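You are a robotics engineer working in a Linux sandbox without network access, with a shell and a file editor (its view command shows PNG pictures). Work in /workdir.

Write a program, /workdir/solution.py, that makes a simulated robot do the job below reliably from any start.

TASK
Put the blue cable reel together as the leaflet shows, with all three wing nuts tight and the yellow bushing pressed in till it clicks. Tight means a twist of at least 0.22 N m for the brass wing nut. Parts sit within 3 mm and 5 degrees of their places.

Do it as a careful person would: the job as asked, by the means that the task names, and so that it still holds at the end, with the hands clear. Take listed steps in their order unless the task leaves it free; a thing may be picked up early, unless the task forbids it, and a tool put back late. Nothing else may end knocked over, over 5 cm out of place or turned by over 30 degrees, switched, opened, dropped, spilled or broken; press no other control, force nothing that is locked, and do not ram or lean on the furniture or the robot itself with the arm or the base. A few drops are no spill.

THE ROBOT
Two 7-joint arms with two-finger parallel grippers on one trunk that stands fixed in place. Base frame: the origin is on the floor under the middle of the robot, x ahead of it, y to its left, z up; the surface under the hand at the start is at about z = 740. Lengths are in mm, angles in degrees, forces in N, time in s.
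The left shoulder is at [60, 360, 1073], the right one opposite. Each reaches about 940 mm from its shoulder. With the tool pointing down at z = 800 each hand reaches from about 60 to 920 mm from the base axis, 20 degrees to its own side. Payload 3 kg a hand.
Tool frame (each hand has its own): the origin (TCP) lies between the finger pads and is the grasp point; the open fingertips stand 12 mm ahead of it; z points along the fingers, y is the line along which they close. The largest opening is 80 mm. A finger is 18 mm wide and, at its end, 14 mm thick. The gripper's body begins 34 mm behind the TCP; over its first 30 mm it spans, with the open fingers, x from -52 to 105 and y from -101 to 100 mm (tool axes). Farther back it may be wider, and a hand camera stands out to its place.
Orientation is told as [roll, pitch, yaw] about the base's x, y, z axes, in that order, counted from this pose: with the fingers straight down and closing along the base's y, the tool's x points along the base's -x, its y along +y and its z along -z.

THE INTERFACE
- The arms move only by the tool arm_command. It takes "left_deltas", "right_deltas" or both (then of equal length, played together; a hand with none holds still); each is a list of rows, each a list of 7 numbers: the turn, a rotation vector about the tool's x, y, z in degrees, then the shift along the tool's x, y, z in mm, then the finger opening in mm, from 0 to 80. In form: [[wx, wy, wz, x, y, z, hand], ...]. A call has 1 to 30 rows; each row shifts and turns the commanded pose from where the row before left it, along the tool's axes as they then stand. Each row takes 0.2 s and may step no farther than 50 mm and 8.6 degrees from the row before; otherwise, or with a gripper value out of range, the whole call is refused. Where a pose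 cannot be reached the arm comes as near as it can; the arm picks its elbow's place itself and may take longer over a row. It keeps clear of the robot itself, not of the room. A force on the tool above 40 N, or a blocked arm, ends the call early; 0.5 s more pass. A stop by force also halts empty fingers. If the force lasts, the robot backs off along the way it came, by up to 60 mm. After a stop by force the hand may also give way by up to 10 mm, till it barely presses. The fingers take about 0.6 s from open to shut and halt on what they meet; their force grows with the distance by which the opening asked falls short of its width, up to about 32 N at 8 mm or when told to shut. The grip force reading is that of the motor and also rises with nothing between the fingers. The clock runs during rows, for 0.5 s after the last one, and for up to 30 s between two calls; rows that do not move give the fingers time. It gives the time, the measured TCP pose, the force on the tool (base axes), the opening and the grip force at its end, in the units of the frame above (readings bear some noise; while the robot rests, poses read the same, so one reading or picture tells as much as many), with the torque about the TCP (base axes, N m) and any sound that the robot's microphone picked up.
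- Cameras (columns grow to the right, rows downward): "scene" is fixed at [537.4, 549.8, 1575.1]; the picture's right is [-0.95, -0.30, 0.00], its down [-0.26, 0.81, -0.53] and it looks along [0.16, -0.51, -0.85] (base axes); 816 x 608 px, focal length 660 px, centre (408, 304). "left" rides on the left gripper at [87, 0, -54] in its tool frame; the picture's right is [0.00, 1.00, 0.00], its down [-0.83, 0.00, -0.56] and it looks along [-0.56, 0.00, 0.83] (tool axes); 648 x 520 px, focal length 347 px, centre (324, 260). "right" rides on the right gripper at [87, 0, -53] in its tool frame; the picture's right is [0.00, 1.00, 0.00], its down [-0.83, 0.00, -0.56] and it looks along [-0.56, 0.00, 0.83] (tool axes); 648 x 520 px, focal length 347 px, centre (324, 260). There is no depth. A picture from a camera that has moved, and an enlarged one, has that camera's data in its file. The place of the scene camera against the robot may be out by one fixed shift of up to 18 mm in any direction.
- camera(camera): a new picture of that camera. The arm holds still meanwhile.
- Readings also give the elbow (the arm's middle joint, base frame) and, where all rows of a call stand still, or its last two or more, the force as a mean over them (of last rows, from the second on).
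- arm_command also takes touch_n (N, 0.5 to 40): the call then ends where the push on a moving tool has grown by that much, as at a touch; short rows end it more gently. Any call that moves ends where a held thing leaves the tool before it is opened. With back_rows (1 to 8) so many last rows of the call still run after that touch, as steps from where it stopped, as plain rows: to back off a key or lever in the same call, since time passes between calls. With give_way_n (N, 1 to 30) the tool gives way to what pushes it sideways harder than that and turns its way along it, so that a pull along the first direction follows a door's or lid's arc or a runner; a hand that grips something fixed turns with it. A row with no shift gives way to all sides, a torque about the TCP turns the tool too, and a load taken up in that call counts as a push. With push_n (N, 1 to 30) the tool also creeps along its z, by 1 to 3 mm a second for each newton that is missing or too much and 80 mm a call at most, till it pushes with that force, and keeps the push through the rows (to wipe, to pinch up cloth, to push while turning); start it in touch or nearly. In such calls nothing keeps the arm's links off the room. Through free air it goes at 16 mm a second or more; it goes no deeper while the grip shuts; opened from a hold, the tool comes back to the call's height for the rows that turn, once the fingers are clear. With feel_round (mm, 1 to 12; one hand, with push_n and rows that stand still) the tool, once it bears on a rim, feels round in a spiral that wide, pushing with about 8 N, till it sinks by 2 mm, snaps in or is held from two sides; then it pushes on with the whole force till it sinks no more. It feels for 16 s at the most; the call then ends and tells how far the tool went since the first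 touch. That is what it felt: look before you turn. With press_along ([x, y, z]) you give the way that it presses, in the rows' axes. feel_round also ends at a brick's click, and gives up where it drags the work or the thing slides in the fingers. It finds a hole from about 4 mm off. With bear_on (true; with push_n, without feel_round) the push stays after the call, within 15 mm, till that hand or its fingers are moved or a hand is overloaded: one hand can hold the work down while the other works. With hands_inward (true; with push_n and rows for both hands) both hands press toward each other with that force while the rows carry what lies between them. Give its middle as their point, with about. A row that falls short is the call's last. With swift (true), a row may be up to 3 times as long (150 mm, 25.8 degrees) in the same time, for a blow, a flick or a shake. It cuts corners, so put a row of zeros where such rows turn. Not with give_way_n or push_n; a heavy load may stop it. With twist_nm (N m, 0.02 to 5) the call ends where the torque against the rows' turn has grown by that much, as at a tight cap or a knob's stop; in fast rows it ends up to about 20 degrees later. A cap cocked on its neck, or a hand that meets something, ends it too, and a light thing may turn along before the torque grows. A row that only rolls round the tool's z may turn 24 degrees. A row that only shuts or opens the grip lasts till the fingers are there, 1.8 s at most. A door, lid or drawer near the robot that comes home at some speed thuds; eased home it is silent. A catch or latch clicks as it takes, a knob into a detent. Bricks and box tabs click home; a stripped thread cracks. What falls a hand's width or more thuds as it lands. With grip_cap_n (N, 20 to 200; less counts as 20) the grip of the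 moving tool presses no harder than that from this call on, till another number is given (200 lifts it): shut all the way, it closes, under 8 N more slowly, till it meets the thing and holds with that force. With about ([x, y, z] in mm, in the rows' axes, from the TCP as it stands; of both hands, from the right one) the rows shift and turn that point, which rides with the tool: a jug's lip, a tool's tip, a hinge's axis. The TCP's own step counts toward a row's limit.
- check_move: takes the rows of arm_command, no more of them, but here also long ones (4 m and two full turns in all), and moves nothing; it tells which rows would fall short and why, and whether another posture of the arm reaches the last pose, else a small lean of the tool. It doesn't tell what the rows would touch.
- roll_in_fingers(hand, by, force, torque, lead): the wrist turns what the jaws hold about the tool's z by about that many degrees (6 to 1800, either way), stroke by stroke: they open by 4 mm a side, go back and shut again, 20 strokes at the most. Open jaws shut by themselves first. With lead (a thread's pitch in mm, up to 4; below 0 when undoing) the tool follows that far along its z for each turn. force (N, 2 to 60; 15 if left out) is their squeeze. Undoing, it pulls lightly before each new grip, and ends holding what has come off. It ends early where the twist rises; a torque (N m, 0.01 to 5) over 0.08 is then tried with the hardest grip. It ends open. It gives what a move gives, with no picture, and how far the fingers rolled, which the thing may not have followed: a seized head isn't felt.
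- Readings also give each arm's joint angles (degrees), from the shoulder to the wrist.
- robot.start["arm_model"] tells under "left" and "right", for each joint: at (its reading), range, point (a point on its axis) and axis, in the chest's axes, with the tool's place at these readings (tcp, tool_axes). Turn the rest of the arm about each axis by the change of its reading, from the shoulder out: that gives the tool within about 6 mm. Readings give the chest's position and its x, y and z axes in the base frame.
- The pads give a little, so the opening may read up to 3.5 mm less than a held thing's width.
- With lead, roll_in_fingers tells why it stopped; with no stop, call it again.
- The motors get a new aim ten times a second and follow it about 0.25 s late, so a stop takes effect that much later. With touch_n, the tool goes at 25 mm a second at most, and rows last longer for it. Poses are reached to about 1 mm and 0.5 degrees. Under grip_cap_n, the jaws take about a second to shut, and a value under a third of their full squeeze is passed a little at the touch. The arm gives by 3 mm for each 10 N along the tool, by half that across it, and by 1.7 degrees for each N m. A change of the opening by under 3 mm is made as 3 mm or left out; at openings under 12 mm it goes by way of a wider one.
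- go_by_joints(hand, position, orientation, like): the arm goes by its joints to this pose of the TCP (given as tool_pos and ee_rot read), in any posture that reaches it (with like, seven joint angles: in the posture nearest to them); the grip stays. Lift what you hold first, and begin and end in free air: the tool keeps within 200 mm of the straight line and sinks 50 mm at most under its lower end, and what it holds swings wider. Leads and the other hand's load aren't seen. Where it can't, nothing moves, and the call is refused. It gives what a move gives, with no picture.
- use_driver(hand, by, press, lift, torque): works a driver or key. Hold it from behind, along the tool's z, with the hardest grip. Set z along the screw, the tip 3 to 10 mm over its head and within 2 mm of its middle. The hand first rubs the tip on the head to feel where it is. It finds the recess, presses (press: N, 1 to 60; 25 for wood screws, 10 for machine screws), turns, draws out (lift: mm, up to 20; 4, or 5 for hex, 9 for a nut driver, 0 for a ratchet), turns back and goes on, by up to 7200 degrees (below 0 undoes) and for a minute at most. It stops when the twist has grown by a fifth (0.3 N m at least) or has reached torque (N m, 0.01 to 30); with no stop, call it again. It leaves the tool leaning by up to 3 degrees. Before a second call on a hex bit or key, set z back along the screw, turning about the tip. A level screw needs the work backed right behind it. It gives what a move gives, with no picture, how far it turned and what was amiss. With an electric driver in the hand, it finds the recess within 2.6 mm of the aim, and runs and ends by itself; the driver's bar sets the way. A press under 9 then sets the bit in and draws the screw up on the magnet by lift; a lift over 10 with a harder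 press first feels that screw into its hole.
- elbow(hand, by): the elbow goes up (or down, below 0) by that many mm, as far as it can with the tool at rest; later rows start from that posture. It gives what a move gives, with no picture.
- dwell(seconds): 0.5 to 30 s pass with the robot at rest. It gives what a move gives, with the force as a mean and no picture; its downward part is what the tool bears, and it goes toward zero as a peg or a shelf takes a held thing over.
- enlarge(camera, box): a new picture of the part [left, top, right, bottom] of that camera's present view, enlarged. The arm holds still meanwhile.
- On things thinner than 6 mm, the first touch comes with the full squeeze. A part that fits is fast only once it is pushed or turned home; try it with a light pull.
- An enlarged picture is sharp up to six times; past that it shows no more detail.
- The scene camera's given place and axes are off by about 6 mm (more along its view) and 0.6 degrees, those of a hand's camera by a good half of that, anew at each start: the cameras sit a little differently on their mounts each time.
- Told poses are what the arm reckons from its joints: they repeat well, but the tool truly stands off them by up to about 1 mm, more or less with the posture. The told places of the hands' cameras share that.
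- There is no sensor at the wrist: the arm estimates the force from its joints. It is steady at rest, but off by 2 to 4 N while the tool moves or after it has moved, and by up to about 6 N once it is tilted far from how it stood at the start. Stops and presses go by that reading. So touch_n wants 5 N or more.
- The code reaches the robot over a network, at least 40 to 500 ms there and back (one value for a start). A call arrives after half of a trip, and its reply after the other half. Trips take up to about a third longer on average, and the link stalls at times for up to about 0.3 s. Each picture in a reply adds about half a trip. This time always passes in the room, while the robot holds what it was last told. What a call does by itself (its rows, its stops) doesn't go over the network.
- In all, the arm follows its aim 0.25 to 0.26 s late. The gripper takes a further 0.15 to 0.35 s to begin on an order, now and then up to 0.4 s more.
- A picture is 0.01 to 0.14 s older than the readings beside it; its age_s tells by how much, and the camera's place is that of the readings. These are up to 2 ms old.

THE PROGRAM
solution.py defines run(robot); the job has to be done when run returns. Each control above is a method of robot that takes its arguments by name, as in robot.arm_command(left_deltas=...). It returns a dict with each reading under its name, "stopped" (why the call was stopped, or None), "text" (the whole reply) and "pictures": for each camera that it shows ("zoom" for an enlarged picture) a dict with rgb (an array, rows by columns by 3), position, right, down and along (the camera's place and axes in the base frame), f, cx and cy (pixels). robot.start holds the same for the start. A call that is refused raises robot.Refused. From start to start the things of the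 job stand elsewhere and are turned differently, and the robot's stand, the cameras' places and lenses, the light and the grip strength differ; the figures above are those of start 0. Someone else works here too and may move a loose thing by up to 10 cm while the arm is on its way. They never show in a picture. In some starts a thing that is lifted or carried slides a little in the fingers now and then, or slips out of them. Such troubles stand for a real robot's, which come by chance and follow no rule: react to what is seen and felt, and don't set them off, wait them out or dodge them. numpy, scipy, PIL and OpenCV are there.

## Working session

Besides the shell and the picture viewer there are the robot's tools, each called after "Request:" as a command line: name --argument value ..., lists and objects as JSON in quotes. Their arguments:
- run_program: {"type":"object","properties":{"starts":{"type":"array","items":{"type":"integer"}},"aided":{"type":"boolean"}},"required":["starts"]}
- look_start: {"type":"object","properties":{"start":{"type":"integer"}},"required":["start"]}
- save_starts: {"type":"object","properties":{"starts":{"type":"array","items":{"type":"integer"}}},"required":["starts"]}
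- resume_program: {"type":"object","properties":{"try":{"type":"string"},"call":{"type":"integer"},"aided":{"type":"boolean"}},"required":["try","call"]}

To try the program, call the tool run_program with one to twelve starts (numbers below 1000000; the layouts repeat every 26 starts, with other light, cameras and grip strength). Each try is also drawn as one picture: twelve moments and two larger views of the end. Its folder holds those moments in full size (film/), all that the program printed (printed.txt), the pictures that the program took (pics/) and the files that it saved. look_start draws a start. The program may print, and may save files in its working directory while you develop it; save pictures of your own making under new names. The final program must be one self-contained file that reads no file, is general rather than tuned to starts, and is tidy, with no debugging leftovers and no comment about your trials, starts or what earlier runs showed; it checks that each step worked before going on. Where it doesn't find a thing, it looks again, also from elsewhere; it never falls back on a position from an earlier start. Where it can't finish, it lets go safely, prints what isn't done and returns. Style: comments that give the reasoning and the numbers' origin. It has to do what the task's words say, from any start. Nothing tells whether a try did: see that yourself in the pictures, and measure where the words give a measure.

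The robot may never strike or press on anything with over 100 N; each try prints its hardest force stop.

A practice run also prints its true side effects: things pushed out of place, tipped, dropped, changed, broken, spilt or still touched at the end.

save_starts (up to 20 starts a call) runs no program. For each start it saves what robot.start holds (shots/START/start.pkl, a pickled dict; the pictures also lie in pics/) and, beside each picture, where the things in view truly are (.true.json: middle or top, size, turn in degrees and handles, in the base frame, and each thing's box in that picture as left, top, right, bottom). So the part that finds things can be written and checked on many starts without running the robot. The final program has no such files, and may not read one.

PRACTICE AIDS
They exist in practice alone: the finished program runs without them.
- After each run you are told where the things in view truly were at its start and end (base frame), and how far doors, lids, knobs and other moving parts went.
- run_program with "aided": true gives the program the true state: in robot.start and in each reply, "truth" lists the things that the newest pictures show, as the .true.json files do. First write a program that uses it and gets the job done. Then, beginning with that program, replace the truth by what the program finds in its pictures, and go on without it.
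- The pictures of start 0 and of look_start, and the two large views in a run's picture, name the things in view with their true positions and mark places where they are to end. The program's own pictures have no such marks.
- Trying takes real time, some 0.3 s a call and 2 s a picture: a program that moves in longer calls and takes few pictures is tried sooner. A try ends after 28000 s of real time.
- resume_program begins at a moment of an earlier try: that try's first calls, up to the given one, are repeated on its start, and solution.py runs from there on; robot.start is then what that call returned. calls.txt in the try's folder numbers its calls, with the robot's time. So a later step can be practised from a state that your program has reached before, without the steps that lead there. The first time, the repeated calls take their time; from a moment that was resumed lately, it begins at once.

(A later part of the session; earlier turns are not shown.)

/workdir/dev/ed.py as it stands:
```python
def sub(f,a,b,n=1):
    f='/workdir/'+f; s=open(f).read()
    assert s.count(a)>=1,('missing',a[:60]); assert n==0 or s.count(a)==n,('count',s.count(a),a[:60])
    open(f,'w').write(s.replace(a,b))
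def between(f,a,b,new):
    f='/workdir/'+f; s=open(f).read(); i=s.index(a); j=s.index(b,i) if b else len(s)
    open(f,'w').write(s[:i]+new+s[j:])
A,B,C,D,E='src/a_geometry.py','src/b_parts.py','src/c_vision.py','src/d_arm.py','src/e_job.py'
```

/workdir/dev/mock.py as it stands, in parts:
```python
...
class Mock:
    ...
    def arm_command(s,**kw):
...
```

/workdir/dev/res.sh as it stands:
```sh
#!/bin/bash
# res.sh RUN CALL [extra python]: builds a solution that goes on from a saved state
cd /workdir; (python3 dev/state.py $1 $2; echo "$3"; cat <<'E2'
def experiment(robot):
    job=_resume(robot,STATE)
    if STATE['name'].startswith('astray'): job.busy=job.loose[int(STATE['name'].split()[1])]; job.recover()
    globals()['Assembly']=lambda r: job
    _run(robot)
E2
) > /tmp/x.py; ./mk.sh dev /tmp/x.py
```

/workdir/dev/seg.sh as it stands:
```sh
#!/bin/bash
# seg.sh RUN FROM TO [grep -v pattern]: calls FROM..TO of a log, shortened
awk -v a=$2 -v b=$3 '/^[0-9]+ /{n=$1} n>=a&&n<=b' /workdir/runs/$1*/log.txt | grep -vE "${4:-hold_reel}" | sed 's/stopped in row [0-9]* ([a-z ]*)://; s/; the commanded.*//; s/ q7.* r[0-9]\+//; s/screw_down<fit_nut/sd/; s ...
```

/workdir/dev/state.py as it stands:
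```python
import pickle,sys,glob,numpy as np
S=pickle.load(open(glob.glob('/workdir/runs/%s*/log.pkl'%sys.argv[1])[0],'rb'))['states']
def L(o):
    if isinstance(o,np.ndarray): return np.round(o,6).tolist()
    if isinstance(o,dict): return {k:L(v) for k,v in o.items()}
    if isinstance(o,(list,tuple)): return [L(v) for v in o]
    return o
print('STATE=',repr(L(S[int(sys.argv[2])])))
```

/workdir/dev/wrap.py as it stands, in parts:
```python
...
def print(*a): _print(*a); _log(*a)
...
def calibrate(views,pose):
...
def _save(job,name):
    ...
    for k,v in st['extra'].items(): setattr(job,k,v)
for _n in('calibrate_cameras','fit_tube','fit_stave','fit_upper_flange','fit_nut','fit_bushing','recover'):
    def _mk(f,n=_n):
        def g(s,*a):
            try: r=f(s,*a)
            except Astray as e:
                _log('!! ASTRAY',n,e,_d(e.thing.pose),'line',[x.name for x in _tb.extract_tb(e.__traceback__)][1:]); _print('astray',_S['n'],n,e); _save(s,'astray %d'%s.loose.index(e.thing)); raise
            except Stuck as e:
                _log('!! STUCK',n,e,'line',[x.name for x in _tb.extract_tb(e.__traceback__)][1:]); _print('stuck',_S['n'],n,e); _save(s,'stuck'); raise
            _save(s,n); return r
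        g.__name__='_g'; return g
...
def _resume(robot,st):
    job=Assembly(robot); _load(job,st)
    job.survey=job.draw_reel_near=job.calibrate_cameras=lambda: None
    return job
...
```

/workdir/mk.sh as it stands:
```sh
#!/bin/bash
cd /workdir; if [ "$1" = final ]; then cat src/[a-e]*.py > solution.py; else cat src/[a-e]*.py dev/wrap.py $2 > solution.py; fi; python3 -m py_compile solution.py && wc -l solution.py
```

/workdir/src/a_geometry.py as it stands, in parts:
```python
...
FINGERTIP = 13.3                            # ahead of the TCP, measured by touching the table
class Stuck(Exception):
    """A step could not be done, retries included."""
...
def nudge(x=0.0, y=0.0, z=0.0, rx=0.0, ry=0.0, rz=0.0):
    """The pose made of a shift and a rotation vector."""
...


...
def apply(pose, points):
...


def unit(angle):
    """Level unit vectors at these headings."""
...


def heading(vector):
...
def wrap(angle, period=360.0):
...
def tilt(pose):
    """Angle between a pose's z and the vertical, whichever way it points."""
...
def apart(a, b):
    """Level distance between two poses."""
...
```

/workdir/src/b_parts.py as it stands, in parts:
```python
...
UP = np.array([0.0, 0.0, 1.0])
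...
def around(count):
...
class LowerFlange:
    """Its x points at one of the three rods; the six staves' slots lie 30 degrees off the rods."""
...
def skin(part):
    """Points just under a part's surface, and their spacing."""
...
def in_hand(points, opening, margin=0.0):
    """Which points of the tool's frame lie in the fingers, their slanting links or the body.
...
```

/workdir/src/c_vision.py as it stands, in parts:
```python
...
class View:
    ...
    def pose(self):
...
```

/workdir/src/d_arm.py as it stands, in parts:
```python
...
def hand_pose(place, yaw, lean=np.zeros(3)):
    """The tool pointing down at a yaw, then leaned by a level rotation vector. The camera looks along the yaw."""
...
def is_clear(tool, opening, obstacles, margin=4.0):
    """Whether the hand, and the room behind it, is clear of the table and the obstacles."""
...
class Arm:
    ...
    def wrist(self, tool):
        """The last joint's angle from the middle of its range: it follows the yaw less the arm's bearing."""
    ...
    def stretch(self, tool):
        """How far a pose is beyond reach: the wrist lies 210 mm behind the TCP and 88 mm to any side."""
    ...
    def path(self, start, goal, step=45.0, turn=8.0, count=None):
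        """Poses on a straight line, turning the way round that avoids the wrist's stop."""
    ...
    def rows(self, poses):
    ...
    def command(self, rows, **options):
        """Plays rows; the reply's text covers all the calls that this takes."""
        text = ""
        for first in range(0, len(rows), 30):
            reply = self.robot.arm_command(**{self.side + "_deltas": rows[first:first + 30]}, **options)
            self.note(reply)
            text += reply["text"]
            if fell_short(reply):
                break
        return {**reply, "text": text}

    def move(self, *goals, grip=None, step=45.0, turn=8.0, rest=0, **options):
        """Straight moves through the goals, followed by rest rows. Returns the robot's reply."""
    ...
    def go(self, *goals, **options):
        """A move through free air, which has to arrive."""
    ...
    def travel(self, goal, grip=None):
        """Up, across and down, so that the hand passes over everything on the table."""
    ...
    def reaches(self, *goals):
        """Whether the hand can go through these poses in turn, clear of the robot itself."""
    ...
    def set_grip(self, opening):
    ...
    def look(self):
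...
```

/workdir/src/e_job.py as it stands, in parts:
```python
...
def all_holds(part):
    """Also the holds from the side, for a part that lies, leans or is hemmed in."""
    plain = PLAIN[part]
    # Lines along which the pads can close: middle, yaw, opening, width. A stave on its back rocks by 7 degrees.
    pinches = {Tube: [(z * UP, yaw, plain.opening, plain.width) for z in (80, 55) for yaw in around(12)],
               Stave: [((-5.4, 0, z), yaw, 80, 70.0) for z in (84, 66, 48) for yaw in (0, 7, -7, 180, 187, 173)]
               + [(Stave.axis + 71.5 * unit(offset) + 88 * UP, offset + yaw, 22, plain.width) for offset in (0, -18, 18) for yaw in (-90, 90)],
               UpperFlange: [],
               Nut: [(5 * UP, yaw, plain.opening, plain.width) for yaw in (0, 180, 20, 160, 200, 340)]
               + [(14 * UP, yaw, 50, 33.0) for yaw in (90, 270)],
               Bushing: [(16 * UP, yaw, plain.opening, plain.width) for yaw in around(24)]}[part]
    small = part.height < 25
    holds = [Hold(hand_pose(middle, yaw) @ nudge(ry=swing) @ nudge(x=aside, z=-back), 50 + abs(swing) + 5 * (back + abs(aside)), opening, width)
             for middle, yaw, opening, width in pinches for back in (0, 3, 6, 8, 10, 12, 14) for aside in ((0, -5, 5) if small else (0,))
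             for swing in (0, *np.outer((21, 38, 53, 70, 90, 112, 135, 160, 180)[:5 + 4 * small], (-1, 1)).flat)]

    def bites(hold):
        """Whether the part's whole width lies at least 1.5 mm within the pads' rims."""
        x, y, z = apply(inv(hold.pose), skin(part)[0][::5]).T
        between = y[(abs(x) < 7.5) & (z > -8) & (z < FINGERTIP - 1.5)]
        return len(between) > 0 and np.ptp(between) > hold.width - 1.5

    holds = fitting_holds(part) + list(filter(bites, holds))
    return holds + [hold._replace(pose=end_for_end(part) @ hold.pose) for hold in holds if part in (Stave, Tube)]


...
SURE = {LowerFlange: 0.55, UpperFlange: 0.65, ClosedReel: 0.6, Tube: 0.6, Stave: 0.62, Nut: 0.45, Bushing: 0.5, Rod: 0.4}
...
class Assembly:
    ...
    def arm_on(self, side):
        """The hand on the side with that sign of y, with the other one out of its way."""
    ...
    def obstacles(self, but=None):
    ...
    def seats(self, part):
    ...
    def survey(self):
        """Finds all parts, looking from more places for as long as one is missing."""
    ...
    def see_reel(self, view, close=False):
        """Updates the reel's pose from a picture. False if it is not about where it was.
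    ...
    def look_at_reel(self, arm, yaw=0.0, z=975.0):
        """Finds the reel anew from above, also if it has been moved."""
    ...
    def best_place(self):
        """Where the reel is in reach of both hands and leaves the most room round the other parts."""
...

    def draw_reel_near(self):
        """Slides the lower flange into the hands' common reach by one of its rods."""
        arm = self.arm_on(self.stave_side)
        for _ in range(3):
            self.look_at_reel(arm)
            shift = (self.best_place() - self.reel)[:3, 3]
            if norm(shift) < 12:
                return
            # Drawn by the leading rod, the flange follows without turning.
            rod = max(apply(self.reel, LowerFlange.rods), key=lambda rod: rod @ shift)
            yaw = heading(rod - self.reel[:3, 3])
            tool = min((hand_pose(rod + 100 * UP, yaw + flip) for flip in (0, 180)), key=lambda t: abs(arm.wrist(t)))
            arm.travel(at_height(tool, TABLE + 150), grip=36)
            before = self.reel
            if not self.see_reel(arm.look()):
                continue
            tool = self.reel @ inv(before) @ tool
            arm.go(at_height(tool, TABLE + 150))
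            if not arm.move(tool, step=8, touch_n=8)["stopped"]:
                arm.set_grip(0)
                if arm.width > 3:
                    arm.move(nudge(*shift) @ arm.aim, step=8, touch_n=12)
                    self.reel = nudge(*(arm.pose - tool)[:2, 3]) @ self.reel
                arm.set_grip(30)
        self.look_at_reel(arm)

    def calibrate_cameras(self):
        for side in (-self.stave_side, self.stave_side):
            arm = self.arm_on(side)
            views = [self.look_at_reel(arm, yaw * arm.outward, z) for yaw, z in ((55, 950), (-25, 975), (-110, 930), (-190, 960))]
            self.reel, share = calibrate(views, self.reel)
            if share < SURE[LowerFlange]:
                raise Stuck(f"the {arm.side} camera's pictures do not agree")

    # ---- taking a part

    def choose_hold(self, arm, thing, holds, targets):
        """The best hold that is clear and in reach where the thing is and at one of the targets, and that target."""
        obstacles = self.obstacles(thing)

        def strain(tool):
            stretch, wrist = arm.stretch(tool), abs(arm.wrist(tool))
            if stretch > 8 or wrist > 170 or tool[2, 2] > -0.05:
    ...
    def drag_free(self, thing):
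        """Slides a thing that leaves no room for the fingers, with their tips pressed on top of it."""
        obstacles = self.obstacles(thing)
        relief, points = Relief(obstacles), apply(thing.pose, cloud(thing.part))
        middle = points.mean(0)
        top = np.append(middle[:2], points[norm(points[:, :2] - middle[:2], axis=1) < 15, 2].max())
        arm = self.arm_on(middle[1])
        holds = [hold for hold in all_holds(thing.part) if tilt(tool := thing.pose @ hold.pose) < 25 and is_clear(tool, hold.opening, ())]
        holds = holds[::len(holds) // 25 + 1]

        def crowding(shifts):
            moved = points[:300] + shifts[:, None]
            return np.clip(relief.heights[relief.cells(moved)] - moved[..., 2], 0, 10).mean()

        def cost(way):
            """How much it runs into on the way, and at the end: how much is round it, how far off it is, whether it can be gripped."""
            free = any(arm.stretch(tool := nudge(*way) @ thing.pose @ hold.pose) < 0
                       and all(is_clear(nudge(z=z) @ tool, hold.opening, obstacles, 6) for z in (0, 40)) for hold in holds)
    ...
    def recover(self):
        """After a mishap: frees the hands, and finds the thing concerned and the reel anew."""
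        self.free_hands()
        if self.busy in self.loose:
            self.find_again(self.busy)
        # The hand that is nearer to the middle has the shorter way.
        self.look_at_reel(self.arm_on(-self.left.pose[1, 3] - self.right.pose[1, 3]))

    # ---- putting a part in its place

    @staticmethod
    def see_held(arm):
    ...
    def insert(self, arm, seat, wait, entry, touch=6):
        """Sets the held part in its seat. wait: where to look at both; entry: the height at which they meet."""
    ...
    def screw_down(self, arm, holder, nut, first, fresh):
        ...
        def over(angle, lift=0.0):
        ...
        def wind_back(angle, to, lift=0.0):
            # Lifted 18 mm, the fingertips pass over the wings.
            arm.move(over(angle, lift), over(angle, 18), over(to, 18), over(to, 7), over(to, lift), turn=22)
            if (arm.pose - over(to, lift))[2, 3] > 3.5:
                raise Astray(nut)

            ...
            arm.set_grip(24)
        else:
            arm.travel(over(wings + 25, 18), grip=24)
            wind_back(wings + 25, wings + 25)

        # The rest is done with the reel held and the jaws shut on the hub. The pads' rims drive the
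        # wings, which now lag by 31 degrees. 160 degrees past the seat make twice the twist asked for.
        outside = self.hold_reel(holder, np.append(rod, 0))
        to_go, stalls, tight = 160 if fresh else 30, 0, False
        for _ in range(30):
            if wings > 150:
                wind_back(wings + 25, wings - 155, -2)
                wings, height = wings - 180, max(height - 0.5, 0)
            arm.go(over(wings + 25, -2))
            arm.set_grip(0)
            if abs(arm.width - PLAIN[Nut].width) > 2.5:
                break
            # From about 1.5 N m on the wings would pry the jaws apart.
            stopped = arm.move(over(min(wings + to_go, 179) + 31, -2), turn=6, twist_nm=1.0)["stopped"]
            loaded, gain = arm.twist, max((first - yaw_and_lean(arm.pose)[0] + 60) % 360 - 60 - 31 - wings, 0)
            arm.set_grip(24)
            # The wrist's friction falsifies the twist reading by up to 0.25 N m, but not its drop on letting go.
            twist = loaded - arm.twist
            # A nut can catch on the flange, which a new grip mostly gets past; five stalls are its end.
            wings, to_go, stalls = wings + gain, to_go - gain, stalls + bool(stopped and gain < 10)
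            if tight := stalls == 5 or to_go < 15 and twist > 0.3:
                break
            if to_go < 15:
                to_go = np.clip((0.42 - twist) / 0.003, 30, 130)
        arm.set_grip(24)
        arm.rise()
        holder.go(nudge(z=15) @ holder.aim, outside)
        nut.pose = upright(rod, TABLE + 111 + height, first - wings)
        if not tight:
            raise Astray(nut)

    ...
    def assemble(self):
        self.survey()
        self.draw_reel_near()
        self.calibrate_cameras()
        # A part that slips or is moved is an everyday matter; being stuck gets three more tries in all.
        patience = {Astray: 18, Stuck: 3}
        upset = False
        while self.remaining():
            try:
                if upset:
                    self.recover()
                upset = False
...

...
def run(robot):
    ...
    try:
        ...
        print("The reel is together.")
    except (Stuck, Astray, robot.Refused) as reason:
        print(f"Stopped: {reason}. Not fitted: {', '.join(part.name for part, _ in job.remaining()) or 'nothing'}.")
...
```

```bash
cd /workdir && python3 - <<'P'
import sys; sys.path.insert(0,'dev')
from ed import *
sub(E,'''            # Lifted 18 mm, the fingertips pass over the wings.
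            arm.move(over(angle, lift), over(angle, 18), over(to, 18), over(to, 7), over(to, lift), turn=22)
''','''            # Lifted 18 mm, the fingertips pass over the wings. Only rows that do nothing but roll may turn fast.
            arm.move(*arm.path(arm.aim, over(angle, lift)), over(angle, 18), over(to, 18), over(to, 7), over(to, lift), turn=22)
''')
sub(D,'''            reply = self.robot.arm_command(**{self.side + "_deltas": rows[first:first + 30]}, **options)
''','''            try:
                reply = self.robot.arm_command(**{self.side + "_deltas": rows[first:first + 30]}, **options)
            except self.robot.Refused as refusal:
                self.aim = self.pose
                raise Stuck(f"a move was refused ({refusal})") from refusal
''')
sub(E,'''               UpperFlange: [],
''','''               UpperFlange: [(plain.pose[:3, 3], yaw, plain.opening, plain.width) for yaw in around(12)],
''')
sub(E,'''    def bites(hold):
        """Whether the part's whole width lies at least 1.5 mm within the pads' rims."""
        x, y, z = apply(inv(hold.pose), skin(part)[0][::5]).T
        between = y[(abs(x) < 7.5) & (z > -8) & (z < FINGERTIP - 1.5)]
        return len(between) > 0 and np.ptp(between) > hold.width - 1.5
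''','''    def bites(hold):
        """Whether the open hand clears the part, whose whole width lies at least 1.5 mm within the pads' rims."""
        x, y, z = (points := apply(inv(hold.pose), skin(part)[0][::5])).T
        between = y[(abs(x) < 7.5) & (z > -8) & (z < FINGERTIP - 1.5)]
        return len(between) > 0 and np.ptp(between) > hold.width - 1.5 and not in_hand(points, hold.opening, 0.5).any()
''')
sub(E,'''        middle = points.mean(0)
        top = np.append(middle[:2], points[norm(points[:, :2] - middle[:2], axis=1) < 15, 2].max())
        arm = self.arm_on(middle[1])
''','''        middle = points.mean(0)
        arm = self.arm_on(middle[1])
        # The upper flange has a hole in its middle, and is drawn by its near side.
        top = middle + 90 * unit(heading(arm.shoulder[:3, 3] - middle)) * (thing.part is UpperFlange)
        top[2] = points[norm(points[:, :2] - top[:2], axis=1) < 15, 2].max()
''')
between(E,'    def draw_reel_near(self):','    # ---- taking a part','''    def draw_reel_near(self):
        """Slides the open reel into the hands' common reach by one of its rods."""
        arm = self.arm_on(self.stave_side)
        for _ in range(4):
            self.look_at_reel(arm)
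            shift = (self.best_place() - self.reel)[:3, 3]
            if norm(shift) < 12:
                return
            # Drawn by the leading rod, the flange follows without turning.
            rod = max(apply(self.reel, LowerFlange.rods), key=lambda rod: rod @ shift)
            radial, bearing = heading(rod - self.reel[:3, 3]), heading(rod - arm.shoulder[:3, 3])
            # Leaning back, the hand reaches further; by the rod's very end it stays over the staves.
            tools = [hand_pose(rod + z * UP, (bearing if lean else radial) + flip, lean * unit(bearing - 90))
                     for lean in (0, 20, 35) for z in (100, 119) for flip in (0, 180)]
            tools = [tool for tool in sorted(tools, key=lambda tool: 20 * round(tilt(tool)) + 10 * tool[2, 3] + abs(arm.wrist(tool)))
                     if arm.stretch(tool) < 8 and is_clear(tool, 24, self.obstacles(), 1.5)]
            tool = next((tool for tool in tools if arm.reaches(nudge(z=50) @ tool, tool, nudge(*shift) @ tool)), None)
            if tool is None:
                return
            arm.travel(nudge(z=50) @ tool, grip=24)
            before = self.reel
            if not self.see_reel(arm.look()):
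                continue
            tool = self.reel @ inv(before) @ tool
            arm.go(nudge(z=50) @ tool)
            if not arm.move(tool, step=8, touch_n=8)["stopped"]:
                arm.set_grip(0)
                if arm.width > 3:
                    arm.move(nudge(*shift) @ arm.aim, step=8, touch_n=12)
                    self.reel = nudge(*(arm.pose - tool)[:2, 3]) @ self.reel
                arm.set_grip(24)
        self.look_at_reel(arm)

    def calibrate_camera(self, side):
        arm = self.arm_on(side)
        views = [self.look_at_reel(arm, yaw * arm.outward, z) for yaw, z in ((55, 950), (-25, 975), (-110, 930), (-190, 960))]
        self.reel, share = calibrate(views, self.reel)
        if share < SURE[LowerFlange]:
            raise Stuck(f"the {arm.side} camera's pictures do not agree")

    def get_ready(self):
        self.survey()
        # The first calibration is for gripping a rod. The later ones are finer, as the reel is then seen from all round.
        self.calibrate_camera(self.stave_side)
        self.draw_reel_near()
        self.calibrate_camera(-self.stave_side)
        self.calibrate_camera(self.stave_side)

''')
sub(E,'''        self.survey()
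        self.draw_reel_near()
        self.calibrate_cameras()
        # A part''','''        self.get_ready()
        # A part''')
sub(E,'''        self.look_at_reel(self.arm_on(-self.left.pose[1, 3] - self.right.pose[1, 3]))

    # ---- putting''','''        self.look_at_reel(self.arm_on(-self.left.pose[1, 3] - self.right.pose[1, 3]))
        if not self.seats(UpperFlange) and apart(self.best_place(), self.reel) > 30:
            self.draw_reel_near()

    # ---- putting''')
sub(E,'except (Stuck, Astray, robot.Refused) as reason:','except Exception as reason:     # whatever it is, the hands are to be taken away and the state told')
sub('dev/wrap.py',"'calibrate_cameras','fit_tube'","'get_ready','fit_tube'")
sub('dev/wrap.py',"job.survey=job.draw_reel_near=job.calibrate_cameras=lambda: None","job.get_ready=lambda: None")
sub('dev/wrap.py',"            _save(s,n); return r","            except Exception: print(_tb.format_exc()[-700:]); raise\n            _save(s,n); return r")
P
cat > /tmp/t.py <<'P'
exec(open('/workdir/dev/mock.py').read().split("class V:")[0])
import collections
for part in (UpperFlange,Tube,Stave,Nut,Bushing):
    t0=time.time(); H=all_holds(part); print(part.name,len(H),'%.1fs'%(time.time()-t0),sorted(collections.Counter((round(h.width),round(np.degrees(np.arccos(-h.pose[2,2])))) for h in H if h.cost>=50 and h.pose[2,3]>-50).items())[:40])
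P
./mk.sh; head -5 dev/mock.py; python3 /tmp/t.py
```

```text
1980 solution.py
# kinematic stand-in for the robot: catches plain errors and shows the planned routes
import sys,glob,json,time,pickle
exec(''.join(open(f).read() for f in sorted(glob.glob('/workdir/src/[a-e]*.py'))))
np.set_printoptions(precision=0,suppress=True,linewidth=200)
N={'lower reel flange':LowerFlange,'upper reel flange':UpperFlange,'axle tube':Tube,'barrel stave':Stave,'brass wing nut':Nut,'axle bushing':Bushing}
upper flange 163 0.3s [((45, 0), 40), ((45, 21), 68), ((45, 38), 35), ((45, 53), 8)]
axle tube 3480 0.2s [((32, 0), 156), ((32, 21), 288), ((32, 38), 288), ((32, 53), 324), ((32, 70), 336), ((32, 90), 672), ((32, 110), 336), ((32, 127), 324), ((32, 142), 288), ((32, 159), 288), ((32, 180), 156)]
stave 3024 0.2s [((7, 0), 42), ((7, 3), 12), ((7, 6), 12), ((7, 8), 8), ((7, 9), 24), ((7, 10), 24), ((7, 15), 36), ((7, 16), 24), ((7, 21), 84), ((7, 38), 78), ((7, 53), 64), ((7, 70), 48), ((7, 90), 96), ((7, 110), 48), ((7, 127), 64), ((7, 142), 78), ((7, 159), 84), ((7, 164), 24), ((7, 165), 36), ((7, 170), 24), ((7, 171), 24), ((7, 172), 8), ((7, 174), 12), ((7, 177), 12), ((7, 180), 42), ((70, 0), 90), ((70, 21), 184), ((70, 38), 196), ((70, 53), 194), ((70, 70), 184), ((70, 90), 300), ((70, 110), 184), ((70, 127), 194), ((70, 142), 196), ((70, 159), 184), ((70, 180), 90)]
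wing nut 3186 0.7s [((14, 0), 130), ((14, 21), 252), ((14, 38), 252), ((14, 53), 252), ((14, 70), 252), ((14, 90), 252), ((14, 112), 252), ((14, 135), 252), ((14, 160), 252), ((14, 180), 252), ((33, 0), 42), ((33, 21), 84), ((33, 38), 84), ((33, 53), 84), ((33, 70), 84), ((33, 90), 72), ((33, 112), 84), ((33, 135), 84), ((33, 160), 84), ((33, 180), 84)]
bushing 9588 3.6s [((39, 0), 504), ((39, 21), 1008), ((39, 38), 1008), ((39, 53), 1008), ((39, 70), 1008), ((39, 90), 1008), ((39, 112), 1008), ((39, 135), 1008), ((39, 160), 1008), ((39, 180), 1008)]
```

```bash
cd /workdir && dev/res.sh 052_start32 201
```

```text
1987 solution.py
```

Request:
resume_program --try "052_start32" --call 201 --aided true

```text
start 32: the program ran to its end; ended at 1132 s after 304 calls; force stops 0; side effects: none; picture: runs/053_start32/film.png
truly, at the start (base frame, mm): lower reel flange middle [752.0, 43.0, 801.0], turned -90.0 degrees; barrel stave middle [724.0, 334.0, 795.0], turned -82.0 degrees; barrel stave middle [786.0, 344.0, 795.0], turned -82.0 degrees; barrel stave middle [848.0, 353.0, 795.0], turned -82.0 degrees; barrel stave middle [739.0, 232.0, 795.0], turned -82.0 degrees; barrel stave middle [801.0, 241.0, 795.0], turned -82.0 degrees; barrel stave middle [864.0, 250.0, 795.0], turned -82.0 degrees; axle tube middle [581.0, 97.0, 785.0], turned -104.0 degrees; upper reel flange middle [803.0, -218.0, 755.0], turned -91.0 degrees; axle bushing middle [617.0, -121.0, 751.0], turned -118.0 degrees; brass wing nut middle [660.0, 294.0, 749.0], turned -96.0 degrees; brass wing nut middle [626.0, 392.0, 749.0], turned -68.0 degrees; brass wing nut middle [587.0, -227.0, 749.0], turned -60.0 degrees; stave comb middle [795.0, 293.0, 752.0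], turned -82.0 degrees
truly, at the end (base frame, mm): lower reel flange middle [682.0, 54.0, 801.0], turned -95.0 degrees; barrel stave middle [644.0, -1.0, 795.0], turned 146.0 degrees; barrel stave middle [616.0, 60.0, 795.0], turned 86.0 degrees; barrel stave middle [712.0, -7.0, 795.0], turned -154.0 degrees; upper reel flange middle [682.0, 54.0, 851.0], turned -95.0 degrees; axle bushing middle [682.0, 54.0, 866.0], turned -92.0 degrees; brass wing nut middle [731.0, 77.0, 860.0], turned -146.0 degrees; brass wing nut middle [638.0, 86.0, 860.0], turned 170.0 degrees; brass wing nut middle [678.0, 1.0, 860.0], turned -133.0 degrees; stave comb middle [795.0, 293.0, 752.0], turned -82.0 degrees
The reel is together.
```

```bash
cd /workdir; dev/sum.sh 053; FORCE=1 W=170 dev/seg.sh 053_start32 10 50 'all |look_round'
```

```text
#### /workdir/runs/053_start32/log.txt
    FOUND upper flange [ 878.  -228.6  740. ] y29.5 t0.0 z2 1.00 xup 0.00 ERR [ 0.  -0.6  0.5] y0.5 truetilt 0
    FOUND upper flange [ 811.  -300.7  740. ] y30.0 t0.0 z2 1.00 xup 0.00 ERR [-0.  -0.7  0.5] y-0.0 truetilt 0
298 r press<fit_bushing [682.   53.8 889.1] y85.4 l0.1 m0.00 w 22.2 g 0.5 q7 -48 t1121 r1911 heard: snap
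r:nge:86:21 r:nge:0:0 r:nut:0:0 l:nut:0:0 l:nut:0:0 r:ing:0:0 
11:recover 57:upper_flange 121:nut 186:nut 272:nut 299:bushing 
twists 105:0.08/w16.6/y-24 116:0.66/w13.5/y16 181:0.53/w13.7/y-177 235:0.20/w13.5/y155 246:0.23/w13.3/y-171 251:0.72/w13.9/y156 257:0.49/w13.3/y-30 262:0.32/w13.1/y-37 267:0.47/w13.8/y-41
min shares {'is_seated<check_reel stave': 9, 'see_reel<bring lower flange': 9, 'see_reel<bring upper flange': 0.59} lowers 5
10 r look_at_reel<recover [639.6 56.4 975.8] y-0.2 l0.2 f [ 0.9 -0.9 -1. ] m-0.27 w 80.0 g 0.0 
 fit locate<see_reel lower flange [11] 0.94 [679.3 53.2 740.1] y27.4 t0.0 ERR [ 0.3 -0.8 0.1] y0.4 truetilt 0 
== STATE 11 recover
12 r look_at_reel<fit_upper_flange [638.9 52.6 975.6] y-0.1 l0.2 f [1.4 1. 0. ] m-0.16 w 80.0 g 0.1 
 fit locate<see_reel lower flange [13] 0.94 [679.3 52.8 740.1] y27.4 t0.0 ERR [ 0.3 -1.2 0.1] y0.4 truetilt 0 
 HOLD right upper flange cost 86 w45 lean 21 -> 21 [ 810. -300. 742.3] y30.0 t0.0
16 r grip<stand_free [ 871.1 -241.7 931.9] y59.5 l21.0 f [ 1.1 -0.2 -0.7] m-0.04 w 69.9 g 0.1 
17 r grip<stand_free [ 870.6 -240.6 806.8] y59.5 l21.0 f [0.5 0.7 0.9] m-0.12 w 69.9 g 0.0 
 fit locate<grip upper flange [18] 0.97 [ 878.6 -228.3 740.1] y29.4 t0.0 ERR [ 0.6 -0.3 0.6] y0.4 truetilt 0 
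19 r grip<stand_free [ 873.1 -237.1 796. ] y59.5 l21.0 f [ 0.8 -1.6 1.5] m-0.01 w 69.9 g 0.1 
20 r grip<stand_free [ 878.6 -229.4 772.7] y59.5 l21.0 f [ 0. -0.8 0.7] m-0.08 w 69.9 g 0.0 
21 r grip<stand_free [ 878.6 -229.5 772.7] y59.5 l21.0 f [ 0.1 -1.7 0.5] m0.07 w 44.9 g 38.0 
22 r grip<stand_free [ 878.5 -229. 776.9] y59.5 l21.0 f [ 0.4 -0.3 -4.6] m-0.06 w 44.9 g 37.9 
23 r carry<set_down [ 808.7 -300.4 792.1] y60.0 l21.0 f [ 1.4 -0.2 -4.3] m-0.11 w 44.9 g 38.1 
24 r set_down<stand_free [ 809.8 -300.8 787.4] y59.9 l21.1 f [ 0.5 -0.2 -2.5] m-0.03 w 44.9 g 38.0 
25 r set_down<stand_free [ 810.4 -300.9 772.7] y60.0 l21.1 f [ 1.7 -0.4 -2. ] m-0.04 w 44.9 g 37.9 touch
26 r set_down<stand_free [ 810.5 -300.8 772.7] y60.0 l21.1 f [1.6 0. 0. ] m-0.01 w 69.8 g 0.0 
27 r set_down<stand_free [ 805.4 -309.1 795.5] y60.0 l21.1 f [ 2. -0.8 0.5] m0.06 w 69.8 g 0.1 
 FOUND upper flange [ 811. -300.7 740. ] y30.0 t0.0 z2 1.00 xup 0.00 ERR [-0. -0.7 0.5] y-0.0 truetilt 0
 HOLD right upper flange cost 0 w45 lean 0 -> 0 [679.3 52.8 836. ] y27.4 t0.0
39 r grip<take [ 811.4 -300.5 929.7] y59.7 l0.3 f [ 0.6 -0.9 -0.9] m0.00 w 69.8 g 0.0 
40 r grip<take [ 810.3 -301. 801.6] y59.8 l0.2 f [ 2. -0.7 -0.5] m-0.10 w 69.8 g 0.1 
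 fit locate<grip upper flange [41] 1.00 [ 811.9 -299.9 740.1] y29.8 t0.0 ERR [0.9 0.1 0.6] y-0.2 truetilt 0 
42 r grip<take [ 812.5 -300. 789.8] y59.7 l0.2 f [ 1. -0.3 0.7] m-0.14 w 69.8 g 0.0 
43 r grip<take [ 812.3 -300. 769.2] y59.8 l0.2 f [ 2.7 -0.8 0.1] m-0.12 w 69.8 g 0.1 
44 r grip<take [ 812.1 -300. 769.2] y59.8 l0.3 f [ 1.8 -1.6 -0.1] m-0.12 w 44.9 g 38.1 
45 r grip<take [ 812. -299.9 774.3] y59.8 l0.3 f [ 1.4 -1.3 -4.9] m-0.04 w 44.9 g 38.2 
47 r carry<bring [679.6 52.4 910. ] y57.4 l0.3 f [ 1.4 -0.1 -4.1] m-0.19 w 44.9 g 38.2 
48 r bring<insert [679.5 53.7 896.9] y57.4 l0.3 f [ 0.6 -1.2 -3.1] m-0.20 w 44.9 g 37.4 
 fit locate_held<see_held upper flange [49] 0.97 [679.9 52.9 867.8] y27.4 t0.2 ERR [ 0.9 -0. 0.3] y0.4 truetilt 0 inhand [ 0.3 -0.8 29.1] [0.1 0.2 0. ]
 fit locate_held<see_held upper flange [49] 0.54 [680.5 55.7 866.3] y28.8 t0.9 ERR [ 1.6 2.5 -1.2] y1.8 truetilt 0 inhand [-2.4 0.2 30.6] [-0.6 -0.5 -1.4]
50 r lower<insert [678.5 53.5 897.7] y57.4 l0.3 f [ 1.6 -1.6 -3.1] m-0.19 w 44.9 g 37.6 
```

```bash
cd /workdir && FORCE=1 W=150 dev/seg.sh 053_start32 225 272 | sed 's/(\[[0-9., ]*749.0\], [-0-9.]*, 0),//g'
```

```text
225 l wind_back<screw_down [636.7 85.2 869.3] y5.2 l0.0 f [-1.7 -0.3 1.2] m-0.17 w 17.7 g 0.1 
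226 l sd [636.6 85.6 869.4] y154.6 l0.2 f [-0.4 -2.1 1.8] m-0.07 w 17.8 g 0.2 
227 l wind_back<screw_down [636.5 85.4 869.8] y5.2 l0.1 f [-0.7 -0.6 1.6] m-0.21 w 17.7 g 0.1 
228 l sd [636.7 85.3 870.1] y-65.2 l0.1 f [-1.6 -1. 0. ] m-0.03 w 17.9 g 1.3 
229 l sd [636.5 85.5 869.9] y-135.2 l0.2 f [-1.4 -0.9 1.6] m0.05 w 17.9 g 0.7 
230 l sd [636.7 85.5 870.1] y154.8 l0.1 f [-1.4 -1.6 0.2] m-0.04 w 17.9 g 1.1 
231 l wind_back<screw_down [636.7 85.1 869.6] y5.2 l0.2 f [-1.2 1.6 1.1] m0.06 w 17.7 g 0.0 
232 l sd [636.7 85.3 870. ] y-65.1 l0.1 f [-1.1 -1.4 0.4] m-0.11 w 17.9 g 1.2 
233 l sd [636.5 85.4 869.4] y-135.3 l0.1 f [-0.7 -1.6 2. ] m-0.18 w 17.9 g 0.5 
234 l sd [636.7 85.5 869.7] y155.4 l0.2 f [-2.9 0.5 0.9] m0.40 w 13.5 g 20.5 
235 l sd [636.7 85.5 869.7] y155.1 l0.2 f [-2.9 0.5 1. ] m0.20 w 23.7 g 0.0 
 TRUE [ ([730.0, 77.0, 860.0], -147.0, 0), ([637.0, 86.0, 860.0], 5.0, 0), ([676.0, 1.0, 860.0], -134.0, 0)]
242 l wind_back<screw_down [636.3 85.4 868.6] y-12.0 l0.1 f [-0.9 -0.9 1.7] m-0.07 w 23.7 g 0.1 
243 l sd [636.2 85.4 868.5] y-12.1 l0.0 f [-0.9 -0.9 1.7] m-0.08 w 23.7 g 0.0 
244 l sd [636.1 85.6 867.9] y-12.2 l0.0 f [-0.6 -0.3 1.5] m0.01 w 12.9 g 38.0 
245 l sd [637.2 86.1 867.8] y-171.1 l0.2 f [0. 0.7 0.3] m0.18 w 13.3 g 37.4 the torque grew by the amount asked
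246 l sd [636.9 86.1 868. ] y-171.5 l0.2 f [-0.6 0.8 0.2] m-0.05 w 24.2 g 0.1 
 TRUE [ ([731.0, 78.0, 860.0], -147.0, 0), ([638.0, 86.0, 860.0], -142.0, 0), ([677.0, 1.0, 860.0], -134.0, 0)]
248 l sd [636.8 85. 868.3] y-165.7 l0.2 f [-2.4 0.5 1.6] m-0.01 w 24.2 g 0.1 
249 l sd [636.7 85.4 867.7] y-165.7 l0.2 f [-3.1 2.9 0.8] m0.06 w 12.9 g 38.6 
250 l sd [637.8 86. 867.4] y156.0 l0.1 f [1.3 0.6 2.5] m0.65 w 13.9 g 37.6 
251 l sd [637.6 86. 867.6] y156.5 l0.3 f [-2.3 -1.1 2. ] m-0.07 w 24.4 g 0.0 
 TRUE [ ([732.0, 77.0, 860.0], -147.0, 0), ([638.0, 86.0, 860.0], -172.0, 0), ([677.0, 1.0, 860.0], -134.0, 0)]
253 l wind_back<screw_down [636.2 85. 868.2] y-18.5 l0.2 f [-1.6 -0.5 0.7] m0.03 w 24.4 g 0.0 
254 l sd [636.2 85.1 868.2] y-18.5 l0.1 f [-1.4 -1. 0.6] m-0.01 w 24.4 g 0.1 
255 l sd [637.5 85.7 867.7] y-18.3 l0.2 f [0.7 0.8 0.8] m0.06 w 13.0 g 38.6 
256 l sd [638. 85.4 867.6] y-30.4 l0.3 f [ 0.5 -1. 0.3] m0.32 w 13.3 g 38.5 the torque grew by the amount asked
257 l sd [637.1 85.9 868. ] y-31.1 l0.3 f [-0.6 -1.6 -0.1] m-0.17 w 24.3 g 0.2 
 TRUE [ ([731.0, 77.0, 860.0], -147.0, 0), ([638.0, 86.0, 860.0], 179.0, 0), ([677.0, 1.0, 860.0], -134.0, 0)]
259 l sd [636.9 85.4 868.3] y-25.1 l0.2 f [-1.3 -1.8 0.9] m0.09 w 24.3 g 0.0 
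260 l sd [636.6 85.7 868.5] y-25.2 l0.2 f [-1.1 0.3 0.5] m0.02 w 12.9 g 37.9 
261 l sd [638.5 85.7 868.5] y-37.9 l0.1 f [ 1.9 -0.5 -0.6] m0.11 w 13.1 g 37.7 the torque grew by the amount asked
262 l sd [637.3 85.3 868.3] y-37.9 l0.1 f [-1.5 -0.5 -0.2] m-0.21 w 24.1 g 0.1 
 TRUE [ ([732.0, 77.0, 860.0], -147.0, 0), ([639.0, 86.0, 860.0], 171.0, 0), ([678.0, 1.0, 860.0], -134.0, 0)]
264 l sd [635.9 84.3 867.8] y-31.8 l0.4 f [-1.2 -0.2 0.2] m-0.12 w 24.1 g 0.0 
265 l sd [636. 85.7 868. ] y-31.8 l0.4 f [-1. 1.7 0. ] m0.00 w 12.9 g 38.2 
266 l sd [637.4 85.5 867.9] y-41.4 l0.4 f [ 2.4 -0.4 0.1] m0.51 w 13.8 g 38.1 the torque grew by the amount asked
267 l sd [636.6 84.9 868.3] y-42.3 l0.4 f [-0.6 -1.1 0. ] m0.04 w 23.7 g 0.0 
 TRUE [ ([731.0, 77.0, 860.0], -147.0, 0), ([638.0, 85.0, 860.0], 170.0, 0), ([677.0, 1.0, 860.0], -134.0, 0)]
269 l sd [636.6 84.9 868.3] y-42.3 l0.4 f [-0.5 -1.1 0. ] m0.05 w 23.7 g 0.0 
 TRUE [ ([731.0, 77.0, 860.0], -147.0, 0), ([638.0, 85.0, 860.0], 170.0, 0), ([677.0, 1.0, 860.0], -134.0, 0)]
271 l sd [636.3 84.6 930.5] y-42.4 l0.5 f [-1. -1. 1.5] m-0.03 w 23.7 g 0.1 
272 r sd [707.2 -99.7 967.1] y99.8 l37.7 f [0.4 0.4 1. ] m0.15 w 0.0 g 26.1 
== STATE 272 fit_nut
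```

```bash
cd /workdir && python3 - <<'P'
import sys; sys.path.insert(0,'dev')
from ed import *
sub(E,'''        to_go, stalls, tight = 160 if fresh else 30, 0, False
        for _ in range(30):''','''        past, stalls, tight = 0 if fresh else 130, 0, False
        for _ in range(40):''')
sub(E,'min(wings + to_go, 179)','min(wings + max(160 - past, 30), 179)')
sub(E,'''            # A nut can catch on the flange, which a new grip mostly gets past; five stalls are its end.
            wings, to_go, stalls = wings + gain, to_go - gain, stalls + bool(stopped and gain < 10)
            if tight := stalls == 5 or to_go < 15 and twist > 0.3:
                break
            if to_go < 15:
                to_go = np.clip((0.42 - twist) / 0.003, 30, 130)
''','''            # Too little twist for the angle shows that the seat came later than was thought.
            wings, past = wings + gain, min(past + gain, 70 + max(twist, 0) / 0.003)
            # A nut can catch on the flange, which a new grip mostly gets past; five stalls are its end.
            stalls += bool(stopped and gain < 10)
            if tight := twist > 0.3 and (past > 145 or stalls >= 5):
                break
''')
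P
./mk.sh
```

```text
1980 solution.py
```

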